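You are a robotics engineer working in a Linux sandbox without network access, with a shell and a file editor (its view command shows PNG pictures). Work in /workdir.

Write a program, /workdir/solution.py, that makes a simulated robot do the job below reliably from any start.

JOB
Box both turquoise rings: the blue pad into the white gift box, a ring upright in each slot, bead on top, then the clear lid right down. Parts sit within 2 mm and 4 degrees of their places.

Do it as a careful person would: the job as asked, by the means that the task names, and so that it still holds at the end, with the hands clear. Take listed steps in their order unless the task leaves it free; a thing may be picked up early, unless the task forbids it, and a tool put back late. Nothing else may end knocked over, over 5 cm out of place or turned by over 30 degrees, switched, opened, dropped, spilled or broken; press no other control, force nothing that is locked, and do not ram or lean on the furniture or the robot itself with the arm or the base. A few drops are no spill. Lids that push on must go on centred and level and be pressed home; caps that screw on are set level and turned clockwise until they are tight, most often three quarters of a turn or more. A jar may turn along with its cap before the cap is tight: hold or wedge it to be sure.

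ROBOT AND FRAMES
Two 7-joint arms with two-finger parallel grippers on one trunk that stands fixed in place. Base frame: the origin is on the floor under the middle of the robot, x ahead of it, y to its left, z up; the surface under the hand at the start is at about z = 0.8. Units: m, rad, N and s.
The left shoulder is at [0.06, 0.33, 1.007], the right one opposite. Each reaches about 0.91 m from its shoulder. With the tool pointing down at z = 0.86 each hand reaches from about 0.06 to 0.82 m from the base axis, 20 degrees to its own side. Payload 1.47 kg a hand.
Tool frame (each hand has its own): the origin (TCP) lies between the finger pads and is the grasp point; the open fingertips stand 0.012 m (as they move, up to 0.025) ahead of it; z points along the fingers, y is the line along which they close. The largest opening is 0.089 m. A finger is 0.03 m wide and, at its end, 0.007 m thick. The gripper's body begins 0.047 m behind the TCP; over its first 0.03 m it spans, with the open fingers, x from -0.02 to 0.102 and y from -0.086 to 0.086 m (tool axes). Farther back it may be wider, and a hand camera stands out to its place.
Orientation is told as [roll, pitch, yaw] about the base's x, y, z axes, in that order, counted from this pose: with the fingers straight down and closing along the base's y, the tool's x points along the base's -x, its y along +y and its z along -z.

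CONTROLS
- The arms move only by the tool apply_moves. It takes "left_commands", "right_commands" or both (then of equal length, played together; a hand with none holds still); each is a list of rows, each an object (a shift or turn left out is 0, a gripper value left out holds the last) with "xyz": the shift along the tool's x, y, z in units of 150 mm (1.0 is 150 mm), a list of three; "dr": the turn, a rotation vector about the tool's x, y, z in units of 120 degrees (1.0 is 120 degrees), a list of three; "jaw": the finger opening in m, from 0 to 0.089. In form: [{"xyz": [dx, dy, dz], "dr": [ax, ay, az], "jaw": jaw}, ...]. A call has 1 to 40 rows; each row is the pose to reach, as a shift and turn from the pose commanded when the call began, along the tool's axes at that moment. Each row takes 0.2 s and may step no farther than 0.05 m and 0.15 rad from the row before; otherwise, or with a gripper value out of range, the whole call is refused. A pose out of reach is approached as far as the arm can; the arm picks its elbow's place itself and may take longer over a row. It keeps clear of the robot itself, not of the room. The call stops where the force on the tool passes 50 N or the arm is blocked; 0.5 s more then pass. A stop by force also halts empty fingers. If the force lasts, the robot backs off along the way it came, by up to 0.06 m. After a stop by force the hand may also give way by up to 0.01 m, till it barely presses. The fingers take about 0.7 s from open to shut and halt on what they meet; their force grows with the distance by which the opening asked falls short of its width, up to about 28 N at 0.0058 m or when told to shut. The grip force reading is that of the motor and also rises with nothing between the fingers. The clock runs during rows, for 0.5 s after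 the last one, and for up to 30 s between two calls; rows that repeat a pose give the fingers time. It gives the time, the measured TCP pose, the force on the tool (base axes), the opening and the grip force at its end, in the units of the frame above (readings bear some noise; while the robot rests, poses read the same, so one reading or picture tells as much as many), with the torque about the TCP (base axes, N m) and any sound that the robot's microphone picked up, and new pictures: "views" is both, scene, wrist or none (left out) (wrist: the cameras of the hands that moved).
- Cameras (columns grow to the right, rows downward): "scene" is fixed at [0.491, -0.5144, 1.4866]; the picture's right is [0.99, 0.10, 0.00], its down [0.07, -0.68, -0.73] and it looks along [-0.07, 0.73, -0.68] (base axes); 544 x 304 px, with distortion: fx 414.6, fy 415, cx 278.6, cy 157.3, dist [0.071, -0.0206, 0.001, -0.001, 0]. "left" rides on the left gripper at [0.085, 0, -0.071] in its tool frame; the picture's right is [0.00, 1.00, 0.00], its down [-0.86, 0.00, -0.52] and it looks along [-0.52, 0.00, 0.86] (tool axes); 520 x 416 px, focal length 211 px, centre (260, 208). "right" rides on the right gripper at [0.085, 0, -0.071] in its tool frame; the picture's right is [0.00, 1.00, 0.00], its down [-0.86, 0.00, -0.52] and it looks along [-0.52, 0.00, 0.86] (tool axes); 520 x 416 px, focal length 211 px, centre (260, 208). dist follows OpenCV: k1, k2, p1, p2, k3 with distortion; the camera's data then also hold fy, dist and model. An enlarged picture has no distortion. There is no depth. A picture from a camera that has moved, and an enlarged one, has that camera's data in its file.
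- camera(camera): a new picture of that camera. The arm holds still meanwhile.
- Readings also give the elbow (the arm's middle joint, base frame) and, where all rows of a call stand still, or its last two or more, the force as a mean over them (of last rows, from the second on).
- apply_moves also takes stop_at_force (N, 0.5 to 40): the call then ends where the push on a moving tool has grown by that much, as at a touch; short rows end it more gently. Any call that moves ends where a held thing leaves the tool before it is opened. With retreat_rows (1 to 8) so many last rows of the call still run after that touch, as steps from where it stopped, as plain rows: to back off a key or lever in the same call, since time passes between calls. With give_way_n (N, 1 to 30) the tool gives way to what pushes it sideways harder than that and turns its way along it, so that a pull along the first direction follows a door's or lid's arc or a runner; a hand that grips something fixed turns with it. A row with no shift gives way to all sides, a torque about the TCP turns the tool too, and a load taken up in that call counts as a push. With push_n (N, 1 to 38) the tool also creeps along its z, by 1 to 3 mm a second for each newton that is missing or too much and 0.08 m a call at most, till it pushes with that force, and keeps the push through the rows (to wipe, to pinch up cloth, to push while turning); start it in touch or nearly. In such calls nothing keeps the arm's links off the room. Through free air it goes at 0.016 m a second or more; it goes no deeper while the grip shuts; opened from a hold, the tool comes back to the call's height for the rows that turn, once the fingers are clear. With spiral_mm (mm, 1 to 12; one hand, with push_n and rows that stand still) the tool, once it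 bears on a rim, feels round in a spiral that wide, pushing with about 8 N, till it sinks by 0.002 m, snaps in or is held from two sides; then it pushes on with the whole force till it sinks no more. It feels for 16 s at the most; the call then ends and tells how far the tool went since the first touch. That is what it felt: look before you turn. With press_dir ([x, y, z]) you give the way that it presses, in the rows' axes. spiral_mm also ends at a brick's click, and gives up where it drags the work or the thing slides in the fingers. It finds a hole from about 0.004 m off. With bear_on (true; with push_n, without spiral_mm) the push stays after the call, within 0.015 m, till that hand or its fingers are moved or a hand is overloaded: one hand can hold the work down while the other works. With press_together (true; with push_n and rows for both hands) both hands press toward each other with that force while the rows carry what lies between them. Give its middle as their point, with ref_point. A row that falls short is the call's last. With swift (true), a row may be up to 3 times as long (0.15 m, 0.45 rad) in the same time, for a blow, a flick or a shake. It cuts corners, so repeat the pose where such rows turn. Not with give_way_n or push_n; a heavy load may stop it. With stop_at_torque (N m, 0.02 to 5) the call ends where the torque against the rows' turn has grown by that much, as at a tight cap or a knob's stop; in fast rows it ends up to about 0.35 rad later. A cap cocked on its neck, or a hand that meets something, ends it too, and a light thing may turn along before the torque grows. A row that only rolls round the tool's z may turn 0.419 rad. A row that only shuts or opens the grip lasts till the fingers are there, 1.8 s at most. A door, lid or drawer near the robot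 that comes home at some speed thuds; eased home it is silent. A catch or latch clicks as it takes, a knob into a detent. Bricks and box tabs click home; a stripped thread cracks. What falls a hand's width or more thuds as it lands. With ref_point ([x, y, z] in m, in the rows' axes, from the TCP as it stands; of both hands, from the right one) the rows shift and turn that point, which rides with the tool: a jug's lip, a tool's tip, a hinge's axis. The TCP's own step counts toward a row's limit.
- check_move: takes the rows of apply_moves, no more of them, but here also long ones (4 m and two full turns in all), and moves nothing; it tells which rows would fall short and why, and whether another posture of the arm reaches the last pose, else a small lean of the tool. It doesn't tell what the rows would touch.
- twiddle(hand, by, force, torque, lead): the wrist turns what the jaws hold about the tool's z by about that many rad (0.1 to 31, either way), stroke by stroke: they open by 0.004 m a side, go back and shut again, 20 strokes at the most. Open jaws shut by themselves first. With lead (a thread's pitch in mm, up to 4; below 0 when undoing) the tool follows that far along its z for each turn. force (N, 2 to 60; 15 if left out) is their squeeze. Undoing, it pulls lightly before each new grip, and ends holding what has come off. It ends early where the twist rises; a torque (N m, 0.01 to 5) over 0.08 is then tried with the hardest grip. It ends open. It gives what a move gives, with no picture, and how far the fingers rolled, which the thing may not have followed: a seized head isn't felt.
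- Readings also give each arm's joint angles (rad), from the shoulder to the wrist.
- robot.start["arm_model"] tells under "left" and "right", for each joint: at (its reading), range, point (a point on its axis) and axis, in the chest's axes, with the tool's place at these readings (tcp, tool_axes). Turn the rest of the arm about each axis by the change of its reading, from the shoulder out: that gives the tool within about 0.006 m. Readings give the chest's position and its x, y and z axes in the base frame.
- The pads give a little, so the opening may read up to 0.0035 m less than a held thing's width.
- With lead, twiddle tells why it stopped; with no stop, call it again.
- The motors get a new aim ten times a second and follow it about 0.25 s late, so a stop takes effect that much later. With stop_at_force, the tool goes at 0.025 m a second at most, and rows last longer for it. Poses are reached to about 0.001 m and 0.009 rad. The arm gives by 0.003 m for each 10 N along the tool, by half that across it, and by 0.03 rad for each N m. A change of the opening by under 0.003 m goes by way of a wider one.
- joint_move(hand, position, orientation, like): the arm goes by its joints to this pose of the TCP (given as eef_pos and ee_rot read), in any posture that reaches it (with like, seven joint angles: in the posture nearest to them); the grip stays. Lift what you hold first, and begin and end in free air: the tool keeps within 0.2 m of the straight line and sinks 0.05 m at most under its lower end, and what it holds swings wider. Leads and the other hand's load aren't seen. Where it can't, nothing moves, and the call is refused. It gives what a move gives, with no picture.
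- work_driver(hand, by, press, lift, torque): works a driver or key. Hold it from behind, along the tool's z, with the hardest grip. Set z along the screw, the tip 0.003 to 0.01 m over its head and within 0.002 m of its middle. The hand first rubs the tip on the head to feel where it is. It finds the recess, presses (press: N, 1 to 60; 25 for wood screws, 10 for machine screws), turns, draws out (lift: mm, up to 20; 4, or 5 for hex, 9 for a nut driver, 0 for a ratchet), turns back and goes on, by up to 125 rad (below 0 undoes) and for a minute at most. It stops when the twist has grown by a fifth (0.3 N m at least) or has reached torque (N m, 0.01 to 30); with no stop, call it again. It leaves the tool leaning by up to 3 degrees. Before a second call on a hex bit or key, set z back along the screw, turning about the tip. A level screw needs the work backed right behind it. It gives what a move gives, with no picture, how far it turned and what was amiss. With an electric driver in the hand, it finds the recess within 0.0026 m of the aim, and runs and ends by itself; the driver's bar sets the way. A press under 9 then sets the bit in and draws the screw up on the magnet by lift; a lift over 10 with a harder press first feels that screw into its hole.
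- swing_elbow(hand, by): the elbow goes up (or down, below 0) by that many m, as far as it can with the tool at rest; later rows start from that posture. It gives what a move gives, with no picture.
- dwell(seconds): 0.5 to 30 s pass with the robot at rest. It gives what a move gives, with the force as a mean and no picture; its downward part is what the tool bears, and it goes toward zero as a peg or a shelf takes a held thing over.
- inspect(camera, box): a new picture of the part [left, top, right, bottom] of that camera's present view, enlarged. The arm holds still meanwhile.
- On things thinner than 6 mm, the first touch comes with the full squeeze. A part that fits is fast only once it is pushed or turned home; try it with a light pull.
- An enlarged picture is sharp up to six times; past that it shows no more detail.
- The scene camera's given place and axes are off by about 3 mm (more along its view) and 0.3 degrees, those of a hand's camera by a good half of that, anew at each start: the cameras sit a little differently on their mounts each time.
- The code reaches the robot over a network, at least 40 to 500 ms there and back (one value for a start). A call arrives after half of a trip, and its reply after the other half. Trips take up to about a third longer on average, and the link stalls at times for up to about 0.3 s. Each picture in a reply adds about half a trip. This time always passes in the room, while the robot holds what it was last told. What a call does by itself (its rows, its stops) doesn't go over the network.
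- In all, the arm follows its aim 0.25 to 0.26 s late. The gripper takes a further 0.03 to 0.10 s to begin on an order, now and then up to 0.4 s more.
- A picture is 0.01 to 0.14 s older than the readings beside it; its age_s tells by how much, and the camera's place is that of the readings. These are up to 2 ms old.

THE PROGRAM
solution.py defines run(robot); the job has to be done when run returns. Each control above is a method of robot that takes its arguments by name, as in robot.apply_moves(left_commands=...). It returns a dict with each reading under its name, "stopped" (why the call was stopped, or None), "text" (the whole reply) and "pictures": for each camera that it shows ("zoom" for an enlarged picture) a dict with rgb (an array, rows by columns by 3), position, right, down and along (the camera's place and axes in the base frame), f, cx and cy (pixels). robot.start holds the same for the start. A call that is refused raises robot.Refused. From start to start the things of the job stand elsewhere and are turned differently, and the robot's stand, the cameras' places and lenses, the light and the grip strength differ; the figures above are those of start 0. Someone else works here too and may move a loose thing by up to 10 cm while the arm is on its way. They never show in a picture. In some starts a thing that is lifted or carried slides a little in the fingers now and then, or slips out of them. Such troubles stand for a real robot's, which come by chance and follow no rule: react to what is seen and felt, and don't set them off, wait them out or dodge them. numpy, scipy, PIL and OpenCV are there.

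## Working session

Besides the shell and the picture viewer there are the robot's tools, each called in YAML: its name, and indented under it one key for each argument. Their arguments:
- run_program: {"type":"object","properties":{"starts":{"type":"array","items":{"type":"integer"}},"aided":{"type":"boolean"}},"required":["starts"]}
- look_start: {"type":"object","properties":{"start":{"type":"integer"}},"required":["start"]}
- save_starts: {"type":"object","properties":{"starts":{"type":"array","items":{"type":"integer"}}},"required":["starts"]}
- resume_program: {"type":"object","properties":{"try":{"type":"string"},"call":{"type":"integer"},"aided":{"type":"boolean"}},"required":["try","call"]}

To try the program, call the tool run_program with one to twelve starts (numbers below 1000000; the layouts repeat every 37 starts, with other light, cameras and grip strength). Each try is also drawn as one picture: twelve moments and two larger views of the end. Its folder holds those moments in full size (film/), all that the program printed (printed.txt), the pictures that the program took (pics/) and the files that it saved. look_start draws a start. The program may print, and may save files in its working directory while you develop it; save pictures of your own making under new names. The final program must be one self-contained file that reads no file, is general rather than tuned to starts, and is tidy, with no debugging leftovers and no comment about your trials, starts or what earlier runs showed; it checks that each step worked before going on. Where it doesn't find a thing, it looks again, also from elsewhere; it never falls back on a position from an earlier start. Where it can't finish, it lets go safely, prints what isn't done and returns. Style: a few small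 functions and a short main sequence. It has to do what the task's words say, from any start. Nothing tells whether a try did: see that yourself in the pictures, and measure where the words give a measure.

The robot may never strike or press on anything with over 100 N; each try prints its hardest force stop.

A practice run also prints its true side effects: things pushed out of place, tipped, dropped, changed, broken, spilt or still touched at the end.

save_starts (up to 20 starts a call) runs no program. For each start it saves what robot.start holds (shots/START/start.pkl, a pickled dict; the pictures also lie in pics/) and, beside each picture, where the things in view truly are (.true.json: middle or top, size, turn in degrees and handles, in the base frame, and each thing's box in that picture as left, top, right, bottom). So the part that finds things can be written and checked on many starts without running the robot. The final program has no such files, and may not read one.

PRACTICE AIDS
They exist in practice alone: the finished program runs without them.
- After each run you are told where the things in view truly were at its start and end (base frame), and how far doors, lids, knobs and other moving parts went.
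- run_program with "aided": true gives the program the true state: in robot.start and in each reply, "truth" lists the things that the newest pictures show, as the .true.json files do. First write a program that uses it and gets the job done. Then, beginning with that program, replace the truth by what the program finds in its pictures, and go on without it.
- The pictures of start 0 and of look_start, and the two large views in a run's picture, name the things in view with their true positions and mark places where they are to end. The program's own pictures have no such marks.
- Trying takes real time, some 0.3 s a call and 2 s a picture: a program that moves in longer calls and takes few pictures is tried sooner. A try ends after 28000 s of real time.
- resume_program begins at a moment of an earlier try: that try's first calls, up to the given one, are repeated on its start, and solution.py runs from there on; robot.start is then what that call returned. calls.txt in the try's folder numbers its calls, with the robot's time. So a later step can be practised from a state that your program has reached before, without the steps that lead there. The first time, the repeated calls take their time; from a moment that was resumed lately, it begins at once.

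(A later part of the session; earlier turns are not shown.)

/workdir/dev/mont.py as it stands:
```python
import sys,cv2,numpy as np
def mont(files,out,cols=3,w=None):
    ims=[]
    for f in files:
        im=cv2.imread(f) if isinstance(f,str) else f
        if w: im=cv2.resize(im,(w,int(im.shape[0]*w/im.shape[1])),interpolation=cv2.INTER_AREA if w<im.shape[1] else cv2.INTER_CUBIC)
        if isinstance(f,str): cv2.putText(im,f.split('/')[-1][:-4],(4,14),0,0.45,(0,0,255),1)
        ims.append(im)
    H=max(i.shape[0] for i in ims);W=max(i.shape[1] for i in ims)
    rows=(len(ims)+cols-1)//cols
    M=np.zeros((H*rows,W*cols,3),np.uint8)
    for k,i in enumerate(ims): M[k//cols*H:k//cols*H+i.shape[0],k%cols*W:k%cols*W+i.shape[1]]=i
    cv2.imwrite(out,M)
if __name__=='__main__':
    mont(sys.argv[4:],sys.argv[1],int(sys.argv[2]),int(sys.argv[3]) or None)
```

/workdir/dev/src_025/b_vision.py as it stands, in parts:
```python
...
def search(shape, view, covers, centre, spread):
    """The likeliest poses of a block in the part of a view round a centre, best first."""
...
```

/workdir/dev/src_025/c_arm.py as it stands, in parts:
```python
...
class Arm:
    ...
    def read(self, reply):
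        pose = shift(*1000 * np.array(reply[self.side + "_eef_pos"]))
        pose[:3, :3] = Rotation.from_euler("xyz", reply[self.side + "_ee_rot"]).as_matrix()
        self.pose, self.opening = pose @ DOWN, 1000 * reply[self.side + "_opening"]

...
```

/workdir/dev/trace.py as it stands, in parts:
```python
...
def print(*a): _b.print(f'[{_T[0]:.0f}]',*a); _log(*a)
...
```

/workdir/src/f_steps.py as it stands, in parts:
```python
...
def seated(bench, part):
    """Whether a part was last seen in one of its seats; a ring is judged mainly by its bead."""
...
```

run_program:
  starts: [35,32,74,42,55,61]

```text
start 35: the program ran to its end; ended at 1925 s after 1036 calls; force stops 0; side effects: none; picture: runs/027_start35/film.png
truly, at the start (base frame, m): gift box middle [0.665, -0.079, 0.809], turned -83.0 degrees; slotted pad middle [0.503, 0.102, 0.81], turned -125.0 degrees; turquoise ring middle [0.444, 0.022, 0.813], turned -14.0 degrees; turquoise ring middle [0.649, 0.039, 0.813], turned -15.0 degrees; clear lid middle [0.653, -0.183, 0.817], turned -56.0 degrees; drying cloth middle [0.601, 0.253, 0.801]; ring holder middle [0.52, -0.017, 0.809], turned -90.0 degrees; side nippers middle [0.526, -0.394, 0.806], turned 92.0 degrees; side nippers handle middle [0.564, -0.399, 0.806], turned to 25.0 degrees (shut 25.0, open 0.0); lamp shade middle [0.667, -0.493, 1.149], turned to 0.0 degrees (shut -40.0, open 40.0)
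truly, at the end (base frame, m): gift box middle [0.663, -0.077, 0.809], turned -87.0 degrees; slotted pad middle [0.663, -0.076, 0.814], turned -87.0 degrees; turquoise ring middle [0.652, -0.077, 0.826], turned -87.0 degrees; turquoise ring middle [0.673, -0.076, 0.826], turned 93.0 degrees; clear lid middle [0.663, -0.077, 0.829], turned -87.0 degrees; side nippers middle [0.526, -0.394, 0.806], turned 92.0 degrees; side nippers handle middle [0.564, -0.399, 0.806], turned to 25.0 degrees (shut 25.0, open 0.0); drying cloth middle [0.601, 0.253, 0.801]; lamp shade middle [0.667, -0.493, 1.149], turned to 0.0 degrees (shut -40.0, open 40.0); ring holder middle [0.518, -0.014, 0.809], turned -96.0 degrees; crimping pliers middle [0.598, -0.588, 0.805], turned 10.0 degrees
truly, parts that move: side nippers handle turns from 25 (shut) to 0 (open) degrees: 25 at the start, 25 to 25 on the way, 25 at the end; lamp shade turns from -40 (shut) to 40 (open) degrees: 0 at the start, 0 to 0 on the way, 0 at the end; round-nose pliers handle turns from 18 (shut) to 0 (open) degrees: 18.3 at the start, 18.3 to 18.3 on the way, 18.3 at the end; flat-nose pliers handle turns from 13 (shut) to 0 (open) degrees: 13.4 at the start, 13.4 to 13.4 on the way, 13.4 at the end; nylon-jaw pliers handle turns from 19 (shut) to 0 (open) degrees: 19.1 at the start, 19.1 to 19.1 on the way, 19.1 at the end
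[174] Trouble: the right hand met something or lost its load
[551] Trouble: the first ring would not go into its place
[1034] Trouble: the right hand did not get where it was sent
[1245] Trouble: the first ring would not go into its place
[1358] Trouble: the right hand met something or lost its load
[1519] Trouble: the fingers did not get round the first ring
[1602] Trouble: the first ring is not where it was
[1925] Both rings are boxed.

start 32: the program ran to its end; ended at 800 s after 492 calls; force stops 0; side effects: none; picture: runs/027_start32/film.png
truly, at the start (base frame, m): gift box middle [0.675, -0.071, 0.809], turned -46.0 degrees; slotted pad middle [0.509, 0.053, 0.81], turned -116.0 degrees; turquoise ring middle [0.45, -0.038, 0.82], turned -95.0 degrees; turquoise ring middle [0.576, -0.046, 0.813], turned -51.0 degrees; clear lid middle [0.625, -0.197, 0.817], turned -92.0 degrees; side nippers middle [0.476, -0.394, 0.806], turned 92.0 degrees; side nippers handle middle [0.514, -0.399, 0.806], turned to 25.0 degrees (shut 25.0, open 0.0); ring holder middle [0.471, -0.04, 0.809], turned -95.0 degrees; lamp shade middle [0.617, -0.493, 1.149], turned to 0.0 degrees (shut -40.0, open 40.0); drying cloth middle [0.551, 0.253, 0.801]; round-nose pliers handle middle [0.674, -0.4, 0.806], turned to 18.3 degrees (shut 18.0, open 0.0); round-nose pliers middle [0.704, -0.374, 0.805], turned -32.0 degrees; crimping pliers middle [0.548, -0.588, 0.805], turned 10.0 degrees; flat-nose pliers middle [0.689, -0.482, 0.805], turned -6.0 degrees
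truly, at the end (base frame, m): gift box middle [0.693, -0.05, 0.809], turned -45.0 degrees; slotted pad middle [0.693, -0.05, 0.814], turned -135.0 degrees; turquoise ring middle [0.688, -0.041, 0.825], turned -132.0 degrees; turquoise ring middle [0.703, -0.056, 0.825], turned -130.0 degrees; clear lid middle [0.693, -0.05, 0.829], turned -135.0 degrees; side nippers middle [0.476, -0.394, 0.806], turned 92.0 degrees; side nippers handle middle [0.514, -0.399, 0.806], turned to 25.0 degrees (shut 25.0, open 0.0); drying cloth middle [0.551, 0.253, 0.801]; lamp shade middle [0.617, -0.493, 1.149], turned to 0.0 degrees (shut -40.0, open 40.0); ring holder middle [0.471, -0.041, 0.809], turned -95.0 degrees; round-nose pliers handle middle [0.674, -0.4, 0.806], turned to 18.3 degrees (shut 18.0, open 0.0); round-nose pliers middle [0.704, -0.374, 0.805], turned -32.0 degrees; flat-nose pliers middle [0.689, -0.482, 0.805], turned -6.0 degrees; crimping pliers handle middle [0.546, -0.618, 0.805], turned to 15.8 degrees (shut 16.0, open 0.0)
truly, parts that move: side nippers handle turns from 25 (shut) to 0 (open) degrees: 25 at the start, 25 to 25 on the way, 25 at the end; lamp shade turns from -40 (shut) to 40 (open) degrees: 0 at the start, 0 to 0 on the way, 0 at the end; round-nose pliers handle turns from 18 (shut) to 0 (open) degrees: 18.3 at the start, 18.3 to 18.3 on the way, 18.3 at the end; crimping pliers handle turns from 16 (shut) to 0 (open) degrees: 15.8 at the start, 15.8 to 15.8 on the way, 15.8 at the end
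[106] Trouble: the pad is not where it was
[453] Trouble: the first ring would not go into its place
[643] Trouble: the fingers did not get round the second ring
[800] Both rings are boxed.

start 74: the program ran to its end; ended at 411 s after 250 calls; force stops 0; side effects: none; picture: runs/027_start74/film.png
truly, at the start (base frame, m): gift box middle [0.605, 0.083, 0.809], turned 157.0 degrees; slotted pad middle [0.649, 0.195, 0.81], turned 29.0 degrees; turquoise ring middle [0.509, -0.08, 0.813], turned 36.0 degrees; turquoise ring middle [0.481, 0.007, 0.813], turned -51.0 degrees; clear lid middle [0.648, -0.022, 0.817], turned 7.0 degrees; ring holder middle [0.47, 0.083, 0.809], turned -90.0 degrees; side nippers middle [0.477, -0.294, 0.806], turned 92.0 degrees; lamp shade middle [0.617, -0.393, 1.149], turned to 0.0 degrees (shut -40.0, open 40.0); side nippers handle middle [0.514, -0.299, 0.806], turned to 25.0 degrees (shut 25.0, open 0.0); drying cloth middle [0.551, 0.353, 0.801]
truly, at the end (base frame, m): gift box middle [0.603, 0.083, 0.809], turned 158.0 degrees; slotted pad middle [0.602, 0.083, 0.814], turned 69.0 degrees; turquoise ring middle [0.613, 0.08, 0.826], turned 68.0 degrees; turquoise ring middle [0.593, 0.087, 0.826], turned -111.0 degrees; clear lid middle [0.603, 0.083, 0.829], turned -21.0 degrees; side nippers middle [0.477, -0.294, 0.806], turned 92.0 degrees; side nippers handle middle [0.514, -0.299, 0.806], turned to 25.0 degrees (shut 25.0, open 0.0); lamp shade middle [0.617, -0.393, 1.149], turned to 0.0 degrees (shut -40.0, open 40.0); drying cloth middle [0.551, 0.353, 0.801]; ring holder middle [0.47, 0.083, 0.809], turned -90.0 degrees; crimping pliers middle [0.548, -0.488, 0.805], turned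 10.0 degrees; crimping pliers handle middle [0.547, -0.517, 0.805], turned to 15.8 degrees (shut 16.0, open 0.0); round-nose pliers handle middle [0.674, -0.299, 0.806], turned to 18.3 degrees (shut 18.0, open 0.0); flat-nose pliers middle [0.689, -0.382, 0.805], turned -6.0 degrees; flat-nose pliers handle middle [0.676, -0.413, 0.806], turned to 13.4 degrees (shut 13.0, open 0.0); round-nose pliers middle [0.704, -0.274, 0.805], turned -32.0 degrees
truly, parts that move: lamp shade turns from -40 (shut) to 40 (open) degrees: 0 at the start, 0 to 0 on the way, 0 at the end; side nippers handle turns from 25 (shut) to 0 (open) degrees: 25 at the start, 25 to 25 on the way, 25 at the end; round-nose pliers handle turns from 18 (shut) to 0 (open) degrees: 18.3 at the start, 18.3 to 18.3 on the way, 18.3 at the end; crimping pliers handle turns from 16 (shut) to 0 (open) degrees: 15.8 at the start, 15.8 to 15.8 on the way, 15.8 at the end; flat-nose pliers handle turns from 13 (shut) to 0 (open) degrees: 13.4 at the start, 13.4 to 13.4 on the way, 13.4 at the end
[410] Both rings are boxed.

start 42: the program ran to its end; ended at 1090 s after 681 calls; force stops 0; side effects: none; picture: runs/027_start42/film.png
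truly, at the start (base frame, m): gift box middle [0.667, 0.033, 0.809], turned 179.0 degrees; slotted pad middle [0.452, 0.058, 0.81], turned 99.0 degrees; turquoise ring middle [0.416, -0.106, 0.813], turned -130.0 degrees; turquoise ring middle [0.513, -0.006, 0.813], turned 175.0 degrees; clear lid middle [0.449, -0.176, 0.817], turned 169.0 degrees; drying cloth middle [0.551, 0.253, 0.801]; ring holder middle [0.496, -0.027, 0.809], turned -100.0 degrees; side nippers middle [0.476, -0.394, 0.806], turned 92.0 degrees; side nippers handle middle [0.514, -0.399, 0.806], turned to 25.0 degrees (shut 25.0, open 0.0); round-nose pliers middle [0.704, -0.374, 0.805], turned -32.0 degrees; buffing block middle [0.796, -0.114, 0.824]; silver wire spool middle [0.811, -0.272, 0.828], turned -90.0 degrees
truly, at the end (base frame, m): gift box middle [0.666, 0.031, 0.809], turned -177.0 degrees; slotted pad middle [0.665, 0.031, 0.814], turned 3.0 degrees; turquoise ring middle [0.665, 0.02, 0.826], turned -176.0 degrees; turquoise ring middle [0.664, 0.041, 0.826], turned 3.0 degrees; clear lid middle [0.666, 0.03, 0.829], turned 93.0 degrees; side nippers middle [0.476, -0.394, 0.806], turned 92.0 degrees; side nippers handle middle [0.514, -0.399, 0.806], turned to 25.0 degrees (shut 25.0, open 0.0); drying cloth middle [0.551, 0.253, 0.801]; ring holder middle [0.496, -0.027, 0.809], turned -100.0 degrees; round-nose pliers handle middle [0.674, -0.4, 0.806], turned to 18.3 degrees (shut 18.0, open 0.0); round-nose pliers middle [0.704, -0.374, 0.805], turned -32.0 degrees; flat-nose pliers middle [0.689, -0.482, 0.805], turned -6.0 degrees; crimping pliers handle middle [0.546, -0.618, 0.805], turned to 15.8 degrees (shut 16.0, open 0.0)
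truly, parts that move: side nippers handle turns from 25 (shut) to 0 (open) degrees: 25 at the start, 25 to 25 on the way, 25 at the end; round-nose pliers handle turns from 18 (shut) to 0 (open) degrees: 18.3 at the start, 18.3 to 18.3 on the way, 18.3 at the end; flat-nose pliers handle turns from 13 (shut) to 0 (open) degrees: 13.4 at the start, 13.4 to 13.4 on the way, 13.4 at the end; crimping pliers handle turns from 16 (shut) to 0 (open) degrees: 15.8 at the start, 15.8 to 15.8 on the way, 15.8 at the end
[384] Trouble: the second ring would not go into its place
[609] Trouble: the second ring would not go into its place
[836] Trouble: the second ring would not go into its place
[1090] Both rings are boxed.

start 55: the program ran to its end; ended at 841 s after 519 calls; force stops 0; side effects: none; picture: runs/027_start55/film.png
truly, at the start (base frame, m): gift box middle [0.708, 0.042, 0.809], turned -170.0 degrees; slotted pad middle [0.596, 0.113, 0.81], turned -93.0 degrees; turquoise ring middle [0.471, -0.189, 0.813], turned 68.0 degrees; turquoise ring middle [0.617, -0.06, 0.813], turned -4.0 degrees; clear lid middle [0.626, -0.162, 0.817], turned 169.0 degrees; ring holder middle [0.52, -0.017, 0.809], turned -90.0 degrees; drying cloth middle [0.601, 0.253, 0.801]; side nippers middle [0.527, -0.394, 0.806], turned 92.0 degrees; side nippers handle middle [0.564, -0.399, 0.806], turned to 25.0 degrees (shut 25.0, open 0.0)
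truly, at the end (base frame, m): gift box middle [0.708, 0.041, 0.809], turned -173.0 degrees; slotted pad middle [0.708, 0.04, 0.814], turned -173.0 degrees; turquoise ring middle [0.709, 0.03, 0.826], turned -173.0 degrees; turquoise ring middle [0.706, 0.051, 0.826], turned 7.0 degrees; clear lid middle [0.708, 0.041, 0.829], turned -173.0 degrees; side nippers middle [0.527, -0.394, 0.806], turned 92.0 degrees; side nippers handle middle [0.564, -0.399, 0.806], turned to 25.0 degrees (shut 25.0, open 0.0); drying cloth middle [0.601, 0.253, 0.801]; ring holder middle [0.52, -0.017, 0.809], turned -90.0 degrees; crimping pliers middle [0.598, -0.588, 0.805], turned 10.0 degrees; round-nose pliers handle middle [0.724, -0.399, 0.806], turned to 18.3 degrees (shut 18.0, open 0.0)
truly, parts that move: side nippers handle turns from 25 (shut) to 0 (open) degrees: 25 at the start, 25 to 25 on the way, 25 at the end; round-nose pliers handle turns from 18 (shut) to 0 (open) degrees: 18.3 at the start, 18.3 to 18.3 on the way, 18.3 at the end; flat-nose pliers handle turns from 13 (shut) to 0 (open) degrees: 13.4 at the start, 13.4 to 13.4 on the way, 13.4 at the end
[547] Trouble: the lid cannot be found
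[841] Both rings are boxed.

start 61: the program ran to its end; ended at 857 s after 565 calls; force stops 0; side effects: none; picture: runs/027_start61/film.png
truly, at the start (base frame, m): gift box middle [0.675, -0.056, 0.809], turned -97.0 degrees; slotted pad middle [0.576, 0.105, 0.81], turned 77.0 degrees; turquoise ring middle [0.51, 0.071, 0.813], turned -161.0 degrees; turquoise ring middle [0.609, -0.027, 0.804], turned -82.0 degrees; clear lid middle [0.505, -0.192, 0.817], turned 27.0 degrees; drying cloth middle [0.601, 0.253, 0.801]; ring holder middle [0.561, -0.046, 0.809], turned -110.0 degrees; side nippers middle [0.526, -0.394, 0.806], turned 92.0 degrees; side nippers handle middle [0.564, -0.399, 0.806], turned to 25.0 degrees (shut 25.0, open 0.0); lamp shade middle [0.667, -0.493, 1.149], turned to 0.0 degrees (shut -40.0, open 40.0)
truly, at the end (base frame, m): gift box middle [0.674, -0.055, 0.809], turned -97.0 degrees; slotted pad middle [0.674, -0.055, 0.814], turned -7.0 degrees; turquoise ring middle [0.672, -0.065, 0.826], turned 174.0 degrees; turquoise ring middle [0.675, -0.045, 0.826], turned -7.0 degrees; clear lid middle [0.674, -0.054, 0.829], turned 83.0 degrees; side nippers middle [0.526, -0.394, 0.806], turned 92.0 degrees; side nippers handle middle [0.564, -0.399, 0.806], turned to 25.0 degrees (shut 25.0, open 0.0); drying cloth middle [0.601, 0.253, 0.801]; lamp shade middle [0.667, -0.493, 1.149], turned to 0.0 degrees (shut -40.0, open 40.0); ring holder middle [0.559, -0.046, 0.809], turned -112.0 degrees; crimping pliers middle [0.598, -0.588, 0.805], turned 10.0 degrees; round-nose pliers handle middle [0.724, -0.4, 0.806], turned to 18.3 degrees (shut 18.0, open 0.0)
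truly, parts that move: side nippers handle turns from 25 (shut) to 0 (open) degrees: 25 at the start, 25 to 25 on the way, 25 at the end; lamp shade turns from -40 (shut) to 40 (open) degrees: 0 at the start, 0 to 0 on the way, 0 at the end; round-nose pliers handle turns from 18 (shut) to 0 (open) degrees: 18.3 at the start, 18.3 to 18.3 on the way, 18.3 at the end; flat-nose pliers handle turns from 13 (shut) to 0 (open) degrees: 13.4 at the start, 13.4 to 13.4 on the way, 13.4 at the end
[415] Trouble: the first ring would not go into its place
[424] Trouble: the right hand met something or lost its load
[857] Both rings are boxed.
```

```bash
cd /workdir; cat > dev/sum2.sh <<'EOF'
#!/bin/sh
for d in "$@"; do echo "== $d"; python3 - $d <<'PY'
import sys,re,numpy as np
out=[]
for l in open(sys.argv[1]+'/trace.txt'):
    B=re.findall(r'\[([^\]]*)\]',l); t=B[0]
    if 'ROUTE' in l and 'cost' in l:
        m=re.search(r'ROUTE (.*) (left|right) to (.*) cost \S+ w (\S+) gc (\S+)',l); ln=re.findall(r'ln(\d+)',l)
        out.append(f"\n[{t}] {m[1].split()[0]}>{m[3]} {m[2][0]} w{m[4]} gc{float(m[5]):.0f} l{'/'.join(ln)}:")
    elif 'in hand' in l:
        v=np.array(B[1].split(),float);a=np.array(B[2].split(),float);q=float(l.split(' q ')[1].split()[0])
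        if np.linalg.norm(v)>1 or np.linalg.norm(a)>3 or q<.7: out.append(f" hand({' '.join('%.1f'%x for x in v)}|{' '.join('%.0f'%x for x in a)} q{q})")
    elif 'feel' in l and 'stop' in l: out.append(' s%.1f'%float(B[1].split()[2]))
    elif 'left the tool' in l: out.append(' DROP')
    elif 'Trouble' in l: out.append(f' [{t}]'+l.split('Trouble:')[1].strip()[-32:]+';')
    elif 'NOT SEATED' in l: out.append(f" NS({' '.join('%.1f'%float(x) for x in B[1].split())}|{' '.join('%.0f'%float(x) for x in B[2].split())})")
    elif 'boxed' in l or 'Not in' in l or 'STOP' in l: out.append(' '+l.strip()[:70])
print(''.join(out).strip())
PY
done
EOF
sh dev/sum2.sh runs/027_*
```

```text
== runs/027_start32
[100] pad>box r w45 gc0 l0/0: [106]the pad is not where it was;
[189] pad>box r w45 gc0 l4/3:
[249] second>pad r w11 gc6 l0/0: s3.5
[314] first>pad r w11 gc0 l5/5: s7.9 s8.2 s14.2 s7.5 s13.1 s6.8 [453]ring would not go into its place;
[534] first>pad r w11 gc0 l5/5: s6.7 s6.4 NS(-0.5 0.4 0.1|-0 -0 -4)
[630] second>pad r w11 gc0 l5/4: s1.4 s5.2 [643]id not get round the second ring;
[710] lid>box r w58 gc0 l4/3: hand(-0.2 -0.2 -11.1|-0 0 -0 q0.88) [800] Both rings are boxed.
== runs/027_start35
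[96] pad>box r w45 gc0 l0/0: s3.5
[146] first>pad r w11 gc0 l5/4: DROP [174]d met something or lost its load;
[246] second>pad r w11 gc0 l0/0: s1.9
[313] first>None r w19.6 gc15 l0/0: s1.7
[383] first>ring holder l w15 gc35 l51/30: s6.8 s6.2 s7.1 s5.6 s6.9 s4.7 [551]ring would not go into its place; s1.7 NS(0.1 -0.3 0.7|6 6 5)
[617] second>pad r w11 gc6 l5/4: hand(0.1 -1.5 -0.2|-6 -0 -4 q0.91) NS(-0.5 0.5 0.3|6 -3 -9)
[688] second>pad r w11 gc6 l7/0: hand(-0.0 -1.7 0.0|-7 0 1 q0.87) s12.8 s10.9 s1.6
[834] first>ring holder l w15 gc35 l51/30: hand(-0.7 0.5 1.3|0 6 -6 q0.48) s5.0 hand(-0.3 1.4 0.8|6 1 0 q0.73) s6.6 hand(-0.0 0.1 0.1|-0 0 -0 q0.63) s5.5 hand(-0.1 0.0 -0.0|-0 0 -0 q0.67) s6.5 hand(0.0 0.0 0.0|-0 0 -0 q0.65)
[997] first>pad r w11 gc0 l0/0: hand(-0.2 -3.2 0.4|-14 0 1 q0.92) [1028]   STOP short ['right hand out of reach, approached as far as th [1030]   STOP short ['right hand out of reach, approached as far as th [1032]   STOP short ['right hand out of reach, approached as far as th [1034]nd did not get where it was sent; s2.4
[1107] first>pad r w11 gc0 l0/0: s6.7 hand(-0.8 0.2 0.7|2 0 5 q0.94) s7.9 s13.1 hand(-0.2 0.7 0.1|3 0 4 q0.86) s12.3 s12.5 hand(-0.1 0.1 0.1|1 1 4 q0.86) s11.7 [1245]ring would not go into its place; s11.4
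[1331] first>None r w19.6 gc16 l0/0: DROP [1358]d met something or lost its load;
[1502] first>None l w19.6 gc14 l46/24: s2.3 [1519]did not get round the first ring;
[1592] first>None r w19.6 gc14 l50/24: [1602]e first ring is not where it was;
[1653] first>None r w19.6 gc14 l50/24: hand(0.0 0.1 0.1|0 0 0 q0.63)
[1709] first>ring holder r w15 gc35 l51/30: s1.4
[1776] first>pad l w11 gc18 l4/50:
[1863] lid>box r w58 gc0 l0/0: [1925] Both rings are boxed.
== runs/027_start42
[74] pad>box l w45 gc0 l4/3:
[132] first>pad r w11 gc53 l2/17: hand(0.6 1.2 -1.9|3 -2 -9 q0.73) NS(-0.5 2.3 -1.3|-0 -0 1)
[204] first>pad l w11 gc6 l5/5: s2.1
[257] second>pad l w11 gc0 l5/4: hand(-0.1 2.0 0.3|8 -0 -0 q0.92) s8.6 s8.9 s12.9 s8.7 s12.8 s12.5 [384]ring would not go into its place; s1.8
[478] second>pad l w11 gc0 l5/5: hand(0.2 2.0 0.3|9 -0 -6 q0.92) s12.1 hand(0.3 -0.3 0.0|1 -1 -6 q0.78) s11.6 s11.9 s11.8 s11.9 hand(0.3 -0.0 -0.1|1 -1 -5 q0.83) s10.8 [609]ring would not go into its place; s1.1
[703] second>pad l w11 gc0 l5/4: s6.8 s6.6 s7.8 s8.0 s12.9 s12.8 [836]ring would not go into its place; s2.0
[926] second>pad l w11 gc0 l5/4: hand(0.3 -1.5 0.5|-6 0 -0 q0.92) s4.2
[1024] lid>box l w58 gc0 l3/3: s2.4 [1090] Both rings are boxed.
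== runs/027_start55
[95] pad>box l w45 gc8 l12/12: hand(-0.5 0.0 -1.6|0 0 0 q0.94)
[148] first>pad l w15 gc31 l14/15: hand(-0.1 0.1 -0.5|7 0 -2 q0.92) s10.6 s9.5
[239] second>pad l w11 gc6 l14/15: hand(1.0 -0.6 1.0|-3 1 -4 q0.89) s6.0 NS(0.4 -0.4 0.1|-0 -0 4)
[309] first>pad l w11 gc15 l15/15: [547]the lid cannot be found;
[774] lid>box l w58 gc0 l16/15: hand(-0.2 -0.9 -5.7|-2 0 -0 q0.99) s1.9 [841] Both rings are boxed.
== runs/027_start61
[85] pad>box r w45 gc0 l4/3:
[147] first>None l w25.5 gc37 l0/0: s-0.5
[216] first>ring holder r w15 gc35 l51/30: s1.5
[280] first>pad r w11 gc6 l5/4: hand(-0.1 1.1 0.1|3 0 4 q0.89) s12.5 s12.7 hand(0.0 0.7 0.3|1 0 6 q0.86) s13.0 s12.5 s13.8 s12.6 [415]ring would not go into its place; DROP [424]d met something or lost its load;
[478] second>pad r w11 gc0 l0/0: hand(0.7 0.2 -1.0|1 -0 -4 q0.93) s12.0
[583] first>None r w19.6 gc15 l0/0: s2.2
[643] first>ring holder r w15 gc35 l51/30: s7.0
[722] first>pad r w11 gc0 l0/0: s6.1
[801] lid>box r w58 gc0 l4/3: s1.8 [857] Both rings are boxed.
== runs/027_start74
[106] pad>box l w45 gc0 l0/0:
[156] first>pad l w11 gc0 l0/0:
[228] second>pad l w11 gc0 l0/0: s5.7
[330] lid>box r w58 gc0 l8/8: s1.8 [410] Both rings are boxed.
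```

```bash
cd /workdir && cat > dev/st3.py <<'EOF'
import glob,re,sys,numpy as np
H={0:[],1:[]}; Y=[]
for d in sorted(glob.glob('runs/0[12]*')):
    try: L=open(d+'/trace.txt').read().split('\n')
    except: continue
    if not 'runs/016'<d<'runs/027': continue
    route=None; seated={}
    for i,l in enumerate(L):
        if 'ROUTE' in l: route=l; held=False; nb=bool(set(seated)-{l.split('ROUTE ')[1].split()[0]}) 
        if ' took ' in l: held=True
        if 'SEATED' in l and 'ring' in l:
            B=re.findall(r'\[([^\]]*)\]',l); nm=l.split(' ring')[0].split()[-1]; v=np.array(B[1].split()+B[2].split(),float)
            if 'NOT' not in l or abs(v[3])<15: Y.append((d[5:],B[0],nm,len(seated),v))
            if 'NOT' in l: seated.pop(nm,0)
            else: seated[nm]=1
        if route and ' to pad ' in route and ' w 11 gc 0' in route and held and 'settle' in l and 'feel' in L[i+1]:
            H[int(nb)].append(float(re.findall(r'\[([^\]]*)\]',L[i+1])[1].split()[2]))
for k in H: print(k,np.round(np.sort(H[k]),1))
for n in range(3):
    V=np.array([y[4] for y in Y if y[3]==n]); print(n,len(V),'rms',np.sqrt((V**2).mean(0)).round(2),'yaw',np.sort(abs(V[:,5])).round(1)[-12:])
EOF
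python3 dev/st3.py; sh dev/sum2.sh runs/027_start55 >/dev/null; awk -F'[][]' '$2>=309 && $2<=780' runs/027_start55/trace.txt | cut -c1-130 | grep -v -e feel -e settle | head -70
```

```text
0 [ 0.8  1.3  1.4  1.7  1.7  1.7  1.7  1.7  1.8  1.8  1.8  1.9  2.   2.
  2.   2.1  2.2  2.2  2.2  2.2  2.3  2.3  2.4  2.4  2.5  2.5  2.5  2.5
  2.6  2.7  2.8  2.9  3.2  8.3 12.2]
1 [ 0.7  1.2  1.2  1.5  1.6  1.7  1.9  2.   2.   2.1  2.2  2.2  2.2  2.3
  2.4  2.5  2.5  2.6  2.6  2.6  2.6  2.7  2.7  2.7  2.8  2.8  2.9  2.9
  3.   3.   3.3  3.4  3.9  4.3 11.1 11.2 11.3 11.4 11.7 11.9 12.1 12.2
 12.2 12.5]
0 42 rms [0.37 0.24 0.3  0.02 0.   1.85] yaw [1.8 1.9 2.1 2.2 2.4 2.4 2.5 2.6 3.5 3.9 4.6 5.9]
1 90 rms [ 3.4   0.36  1.49  1.53 16.5   2.49] yaw [3.5 3.8 3.9 4.2 4.4 4.6 4.9 5.2 6.1 7.1 8.  8.5]
2 22 rms [ 3.88  0.43  1.63  2.63 19.9   2.4 ] yaw [0.8 1.1 1.1 1.2 1.3 1.4 1.4 1.6 2.7 3.  3.3 9.2]
[309]   fit pad [706.31  43.65 804.07] yaw 8.6 tilt 0.1 q 0.86 2 c0.80 1.4s ov41
[309]   fit ring [705.17  53.64 822.52] yaw 12.6 tilt 0.0 [705.17  53.65 835.32] q 0.91 1.2s
[309] NOT SEATED first ring [ 0.36 -0.39  0.15] [-0.01 -0.    4.04]
[309]   unreachable left ['(tw36 ln15 st576)', '(tw31 ln15 st573)']
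[309]   unreachable left ['(tw36 ln10 st588)', '(tw32 ln9 st585)']
[309] ROUTE first ring left to pad cost 38.2 w 11 gc 15.0 open 16 ['(tw216 ln15 st576)', '(tw211 ln15 st573)'] 0.6s
[328]  took first ring 11.4
[333]   in hand [ 0.24 -0.   -0.16] [-0.07  0.01 -0.04] q 0.83 open 11.4
[333]   fit pad [706.6   43.63 804.54] yaw 8.4 tilt 0.3 q 0.95 1 c0.73 0.1s ov46
[358]   fit pad [707.16  40.3  803.6 ] yaw 7.1 tilt 0.3 q 0.96 2 c0.80 1.6s ov47
[358]   fit ring [705.61  50.87 822.16] yaw 7.2 tilt 0.0 [705.61  50.87 834.96] q 0.93 1.2s
[358] SEATED first ring [-0.23  0.23  0.26] [0.   0.   0.11]
[371]   fit pad [707.39  40.44 804.32] yaw 7.2 tilt 0.2 q 0.92 2 c0.79 0.1s ov50
[371]   fit ring [708.76  30.38 822.84] yaw 7.2 tilt 0.0 [708.76  30.38 835.64] q 0.84 1.3s
[371] SEATED second ring [0.1  0.29 0.22] [-0.    0.    0.07]
[392]   fit lid [ 623.92 -105.7   799.55] yaw 79.4 tilt 0.4 q 0.29 2 c0.15 1.2s ov53
[399]   fit lid [ 607.24 -102.83  799.26] yaw 79.8 tilt 0.3 q 0.12 2 c0.13 1.3s ov54
[409]   fit lid [342.04 -85.83 799.92] yaw -0.1 tilt 0.6 q 0.56 1 c0.49 0.9s ov55
[409]   fit lid [511.44 167.98 812.12] yaw -3.1 tilt 1.3 q 0.45 1 c0.38 1.5s ov56
[409]   fit lid [880.59 -93.44 799.48] yaw 4.8 tilt 2.8 q 0.4 1 c0.34 1.4s ov57
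[409]   fit lid [ 880.97 -131.75  800.91] yaw 91.6 tilt 1.2 q 0.33 1 c0.34 1.5s ov58
[409]   fit lid [396.15 165.2  800.34] yaw -1.1 tilt 0.6 q 0.45 1 c0.30 0.8s ov59
[409]   fit lid [632.76 159.58 812.55] yaw 85.4 tilt 1.1 q 0.36 1 c0.33 1.3s ov60
[409]   fit lid [707.24  41.91 812.04] yaw 10.7 tilt 0.0 q 0.0 1 c-0.04 0.6s ov61
[430]   fit lid [ 624.19 -105.17  800.18] yaw 79.4 tilt 0.2 q 1.0 1 c0.59 0.1s ov62
[449]   fit lid [ 624.29 -105.65  799.4 ] yaw 79.4 tilt 0.1 q 0.34 2 c0.17 1.8s ov63
[457]   fit lid [615.82 -98.66 814.21] yaw 80.4 tilt 2.3 q 0.12 2 c0.15 1.4s ov64
[467]   fit lid [ 624.41 -105.51  799.36] yaw 79.5 tilt 0.5 q 1.0 1 c0.51 0.0s ov65
[478]   fit lid [ 624.18 -105.87  799.36] yaw 79.3 tilt 0.3 q 0.29 2 c0.15 1.7s ov66
[486]   fit lid [ 608.01 -104.73  800.88] yaw 80.8 tilt 2.6 q 0.13 2 c0.19 1.8s ov67
[494]   fit lid [ 864.22 -137.55  811.71] yaw 2.9 tilt 0.9 q 0.26 1 c0.30 0.9s ov68
[494]   fit lid [399.64  75.89 800.05] yaw 0.3 tilt 0.3 q 0.19 1 c0.23 1.3s ov69
[494]   fit lid [ 765.54 -162.4   813.12] yaw 37.1 tilt 0.3 q 0.4 1 c0.35 1.1s ov70
[494]   fit lid [ 862.98 -100.38  812.03] yaw 90.4 tilt 0.3 q 0.23 1 c0.26 1.2s ov71
[494]   fit lid [404.47  25.68 811.24] yaw 0.4 tilt 1.7 q 0.17 1 c0.24 1.5s ov72
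[494]   fit lid [341.07  44.11 811.94] yaw -1.7 tilt 1.2 q 0.19 1 c0.17 1.0s ov73
[494]   fit lid [708.11  45.98 799.62] yaw 11.0 tilt 0.5 q 0.13 1 c0.18 1.3s ov74
[517]   fit lid [ 624.42 -105.37  800.35] yaw 79.6 tilt 0.9 q 0.92 1 c0.73 0.0s ov75
[539]   fit lid [ 624.14 -105.65  799.32] yaw 79.4 tilt 1.5 q 0.24 2 c0.16 1.8s ov76
[547]   fit lid [ 608.62 -104.43  801.89] yaw 80.3 tilt 1.7 q 0.12 2 c0.18 1.6s ov77
[547] Trouble: the lid cannot be found
[557]   fit lid [341.24 -85.31 811.55] yaw 0.6 tilt 0.8 q 0.53 1 c0.55 0.9s ov78
[557]   fit lid [513.82 177.43 800.68] yaw -2.3 tilt 0.5 q 0.35 1 c0.34 1.4s ov79
[557]   fit lid [ 864.76 -130.    812.23] yaw 92.4 tilt 1.0 q 0.28 1 c0.36 1.6s ov80
[557]   fit lid [881.16 -94.02 799.44] yaw 4.6 tilt 2.7 q 0.37 1 c0.33 1.1s ov81
[557]   fit lid [396.81 162.58 800.96] yaw -0.1 tilt 0.5 q 0.59 1 c0.36 0.9s ov82
[557]   fit lid [632.25 159.62 812.52] yaw 85.2 tilt 1.3 q 0.34 1 c0.32 1.2s ov83
[557]   fit lid [708.48  40.89 800.36] yaw 10.9 tilt 0.0 q 0.0 1 c0.00 0.6s ov84
[578]   fit lid [512.78 177.38 811.99] yaw -5.3 tilt 1.4 q 0.39 1 c0.42 1.3s ov85
[578]   fit lid [ 624.39 -105.01  800.09] yaw 79.4 tilt 0.2 q 1.0 1 c0.61 0.7s ov86
[594]   fit box [707.11  40.53 800.21] yaw 7.4 tilt 0.1 q 0.88 2 c0.89 0.9s ov87
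[594]   fit pad [707.17  40.93 803.79] yaw 7.6 tilt 1.0 q 0.88 2 c0.81 1.8s ov88
[594] SEATED pad [ 0.11  0.39 -0.22] [ 0.97 -0.01  0.17]
[606]   fit pad [707.31  40.19 803.91] yaw 7.1 tilt 0.1 q 0.83 2 c0.81 2.2s ov89
[606]   fit ring [708.67  30.26 822.53] yaw 4.8 tilt 0.0 [708.67  30.26 835.33] q 0.98 1.7s
[606] SEATED second ring [0.11 0.43 0.32] [ 0.    0.   -2.32]
[620]   fit pad [707.25  40.41 803.9 ] yaw 7.0 tilt 0.1 q 0.87 2 c0.81 2.1s ov92
[620]   fit ring [705.77  50.96 822.43] yaw 3.6 tilt 0.0 [705.77  50.96 835.23] q 0.97 1.2s
[620] SEATED first ring [-0.18  0.21  0.23] [-0.01 -0.   -3.38]
[646]   fit lid [ 624.39 -105.86  799.24] yaw 79.4 tilt 0.2 q 0.29 2 c0.16 1.6s ov95
[654]   fit lid [616.26 -98.48 814.6 ] yaw 79.7 tilt 0.6 q 0.12 2 c0.14 1.8s ov96
[664]   fit lid [340.5  -86.29 811.69] yaw 0.1 tilt 0.4 q 0.52 1 c0.55 0.8s ov97
[664]   fit lid [514.25 178.22 800.62] yaw -2.6 tilt 0.8 q 0.39 1 c0.35 1.3s ov98
[664]   fit lid [881.61 -93.9  799.28] yaw 4.8 tilt 2.9 q 0.36 1 c0.32 1.3s ov99
[664]   fit lid [ 870.75 -127.29  800.22] yaw 94.1 tilt 0.4 q 0.22 1 c0.25 1.3s ov100
[664]   fit lid [397.08 162.88 799.84] yaw -0.0 tilt 0.7 q 0.66 1 c0.36 1.2s ov101
[664]   fit lid [ 396.31 -187.11  800.31] yaw 0.1 tilt 0.6 q 0.39 1 c0.30 1.3s ov102
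[664]   fit lid [706.91  40.58 811.8 ] yaw 7.4 tilt 0.1 q 0.0 1 c-0.05 0.6s ov103
[685]   fit lid [ 624.2  -105.3   800.34] yaw 79.3 tilt 0.2 q 1.0 1 c0.62 0.8s ov104
[704]   fit lid [ 624.24 -105.81  799.46] yaw 79.4 tilt 0.3 q 0.31 2 c0.16 1.8s ov105
```

```bash
cd /workdir && sh dev/sum2.sh runs/021_* runs/025_* runs/026_* | grep -e 'w11.*hand' | cut -c1-130; awk -F'[][]' '$2>=240 && $2<=300' runs/027_start42/trace.txt | cut -c1-150; cd runs/027_start55;  python3 ../../dev/mont.py ../../view/a.png 4 400 ov053_lid.jpg ov054_lid.jpg ov062_lid.jpg ov063_lid.jpg ov066_lid.jpg ov076_lid.jpg ov065_lid.jpg ov101_lid.jpg
```

```text
[197] second>pad l w11 gc0 l4/4: hand(3.5 0.5 -3.3|1 -9 -2 q0.93) s4.3 NS(10.0 -0.7 -4.2|0 53 -2) [275] to take hold of the second
[1342] first>pad l w11 gc0 l0/0: s12.2 s12.1 hand(0.4 -0.6 -0.1|-2 0 2 q0.88) s1.6
[955] second>pad l w11 gc0 l0/0: hand(0.5 0.4 0.2|0 -0 -5 q0.85) s2.9
[192] second>pad r w11 gc0 l5/5: s12.1 s9.7 hand(-0.9 2.4 0.7|8 -0 9 q0.79) s11.4 s11.3 s11.9 s11.9 s11.3 s11.1 s12.5 s12.5 s11.2 
[615] second>pad l w11 gc0 l6/0: hand(1.0 -0.4 -1.2|-0 0 1 q0.9) s12.2 s11.9
[244]    feel [-0.9   0.23  2.12] F [0.7 0.1 0.5] stop
[257]   fit pad [666.98  31.24 803.72] yaw -176.1 tilt 0.6 q 0.91 2 c0.81 0.1s ov25
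[257]   fit ring [665.52  41.44 822.31] yaw 3.1 tilt 0.0 [665.52  41.44 835.11] q 0.98 1.2s
[257] SEATED first ring [-0.76 -0.18  0.29] [ 0.    0.   -0.82]
[257] ROUTE second ring left to pad cost 20.1 w 11 gc 0.0 open 19 ['(tw100 ln5 st497)', '(tw30 ln4 st592)'] 0.4s
[268]    feel [-0.63 -0.37  0.36] F [ 0.1 -0.3 -0.7] 
[270]    feel [-1.33  0.33  0.46] F [ 0.1 -0.2  0.1] 
[280]    settle [ 0.37 -0.37  0.26] 0.2
[281]  took second ring 10.7
[288]   in hand [-0.1   1.99  0.34] [ 8.02 -0.21 -0.35] q 0.92 open 10.7
[288]   fit pad [666.24  30.81 804.54] yaw -176.2 tilt 0.1 q 0.98 1 c0.76 0.1s ov30
[297]    feel [0.89 0.87 0.06] F [-0.2 -0.2  0. ] 
[299]    settle [ 0.29 -0.23  0.16] 0.16
```

View /workdir/view/a.png

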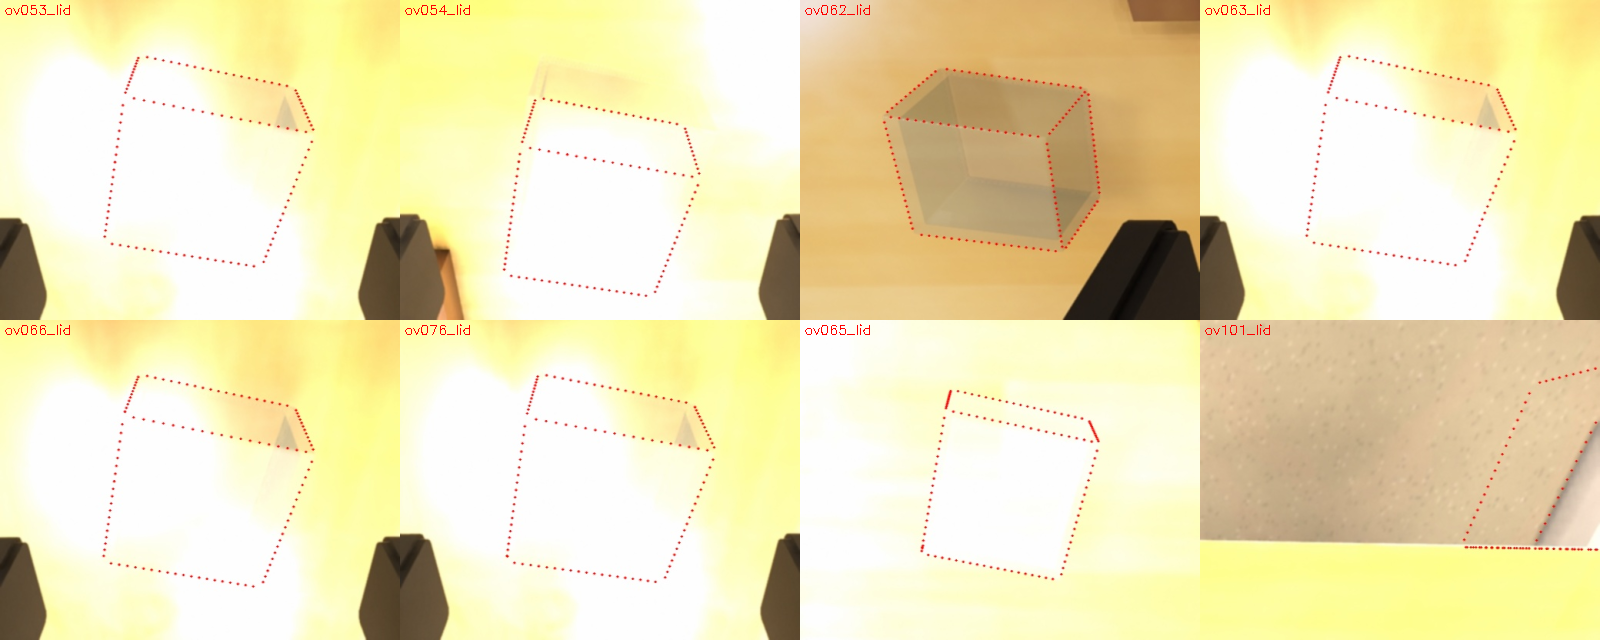

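```bash
cd /workdir/runs/027_start42; ls | grep -e held.jpg -e hover | tr '\n' ' '; awk -F'[][]' '$2>=60 && $2<=135' trace.txt | grep -e 'fit ring' -e holder | cut -c1-150;  python3 ../../dev/mont.py ../../view/a.png 4 400 $(ls ov*hover.jpg | head -6 | while read f; do n=${f#ov}; n=${n%%_*}; echo $f $(ls ov$(printf %03d $(expr $n + 1))_*); done)
```

```text
ov012_held.jpg ov016_hover.jpg ov017_held.jpg ov022_hover.jpg ov023_held.jpg ov028_hover.jpg ov029_held.jpg ov031_held.jpg ov033_held.jpg ov035_held.jpg ov037_held.jpg ov039_held.jpg ov049_hover.jpg ov050_held.jpg ov052_held.jpg ov054_held.jpg ov056_held.jpg ov058_held.jpg ov060_held.jpg ov070_hover.jpg ov071_held.jpg ov073_held.jpg ov075_held.jpg ov077_held.jpg ov079_held.jpg ov081_held.jpg ov091_hover.jpg ov092_held.jpg ov102_held.jpg 
```

View /workdir/view/a.png

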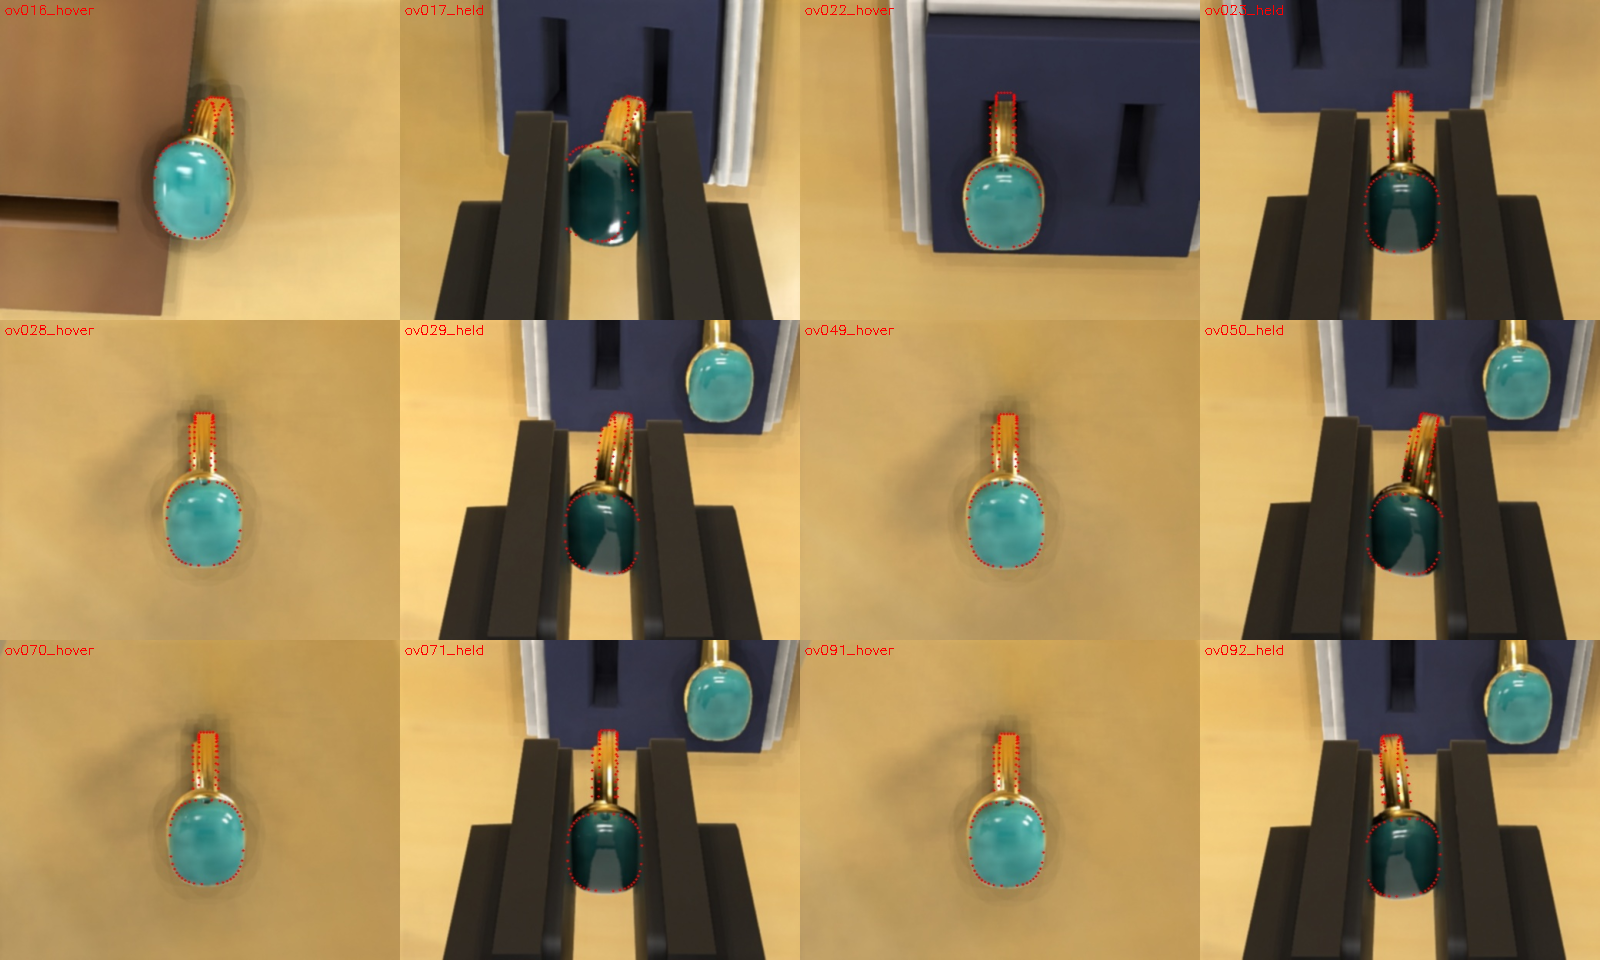

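```bash
cd /workdir/runs/027_start32; awk -F'[][]' '$2>=705' trace.txt | cut -c1-150; python3 ../../dev/mont.py ../../view/a.png 3 500 $(ls ov*.jpg | tail -6)
```

```text
[710]   fit box [676.75 -71.1  800.31] yaw 42.6 tilt 0.0 q 0.84 2 c0.79 0.9s ov79
[710] ROUTE lid right to box cost 2.6 w 58 gc 0.0 open 66 ['(tw104 ln4 st505)', '(tw160 ln3 st583)'] 0.0s
[719]   fit lid [ 625.34 -197.4   799.28] yaw -1.7 tilt 0.3 q 0.91 1 c0.59 0.1s ov80
[724]    feel [0.57 0.9  0.3 ] F [-0.1 -0.6 -0.5] 
[726]    feel [ 0.47 -0.2   0.4 ] F [-0.7  0.5  0.3] 
[726]    settle [ 0.47 -0.2   0.4 ] 0.22
[728]  took lid 58.0
[735]   in hand [ -0.24  -0.22 -11.11] [-0.16  0.44 -0.1 ] q 0.88 open 58.0
[735]   fit box [688.   -54.52 800.3 ] yaw 44.7 tilt 0.0 q 0.66 1 c0.26 0.7s ov82
[744]   in hand [ 0.04  0.03 -0.02] [ 0.08 -0.07  0.01] q 0.95 open 58.0
[744]   fit box [693.32 -49.39 800.3 ] yaw 44.8 tilt 0.0 q 0.75 1 c0.56 0.7s ov84
[749]   in hand [0.01 0.03 0.01] [ 0.04 -0.03  0.01] q 0.97 open 58.0
[749]   fit box [689.53 -53.25 800.29] yaw 44.7 tilt 0.0 q 0.74 1 c0.60 0.7s ov86
[754]   in hand [ 0.02 -0.01 -0.04] [ 0.03 -0.02  0.05] q 0.97 open 58.0
[754]   fit box [691.86 -50.93 800.29] yaw 44.7 tilt 0.0 q 0.77 1 c0.75 0.6s ov88
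[760]    feel [ 0.68  0.56 -0.17] F [-0.5  0.  -0.9] 
[763]    settle [-0.12  0.16  0.03] 0.11
[768]    feel [0.68 0.36 1.13] F [-0.2  0.4  2.8] 
[770]    feel [0.58 0.26 6.03] F [-0.4  0.1  8.2] 
[785]   fit box [694.44 -48.4  800.24] yaw 44.7 tilt 0.0 q 0.59 2 c0.52 0.9s ov89
[785]   fit lid [692.73 -50.18 811.41] yaw -45.3 tilt 0.0 q 0.91 2 c0.75 0.1s ov90
[785] SEATED lid [ 0.08  1.14 -0.68] [-0.02 -0.02  0.04]
[800] Both rings are boxed.
```

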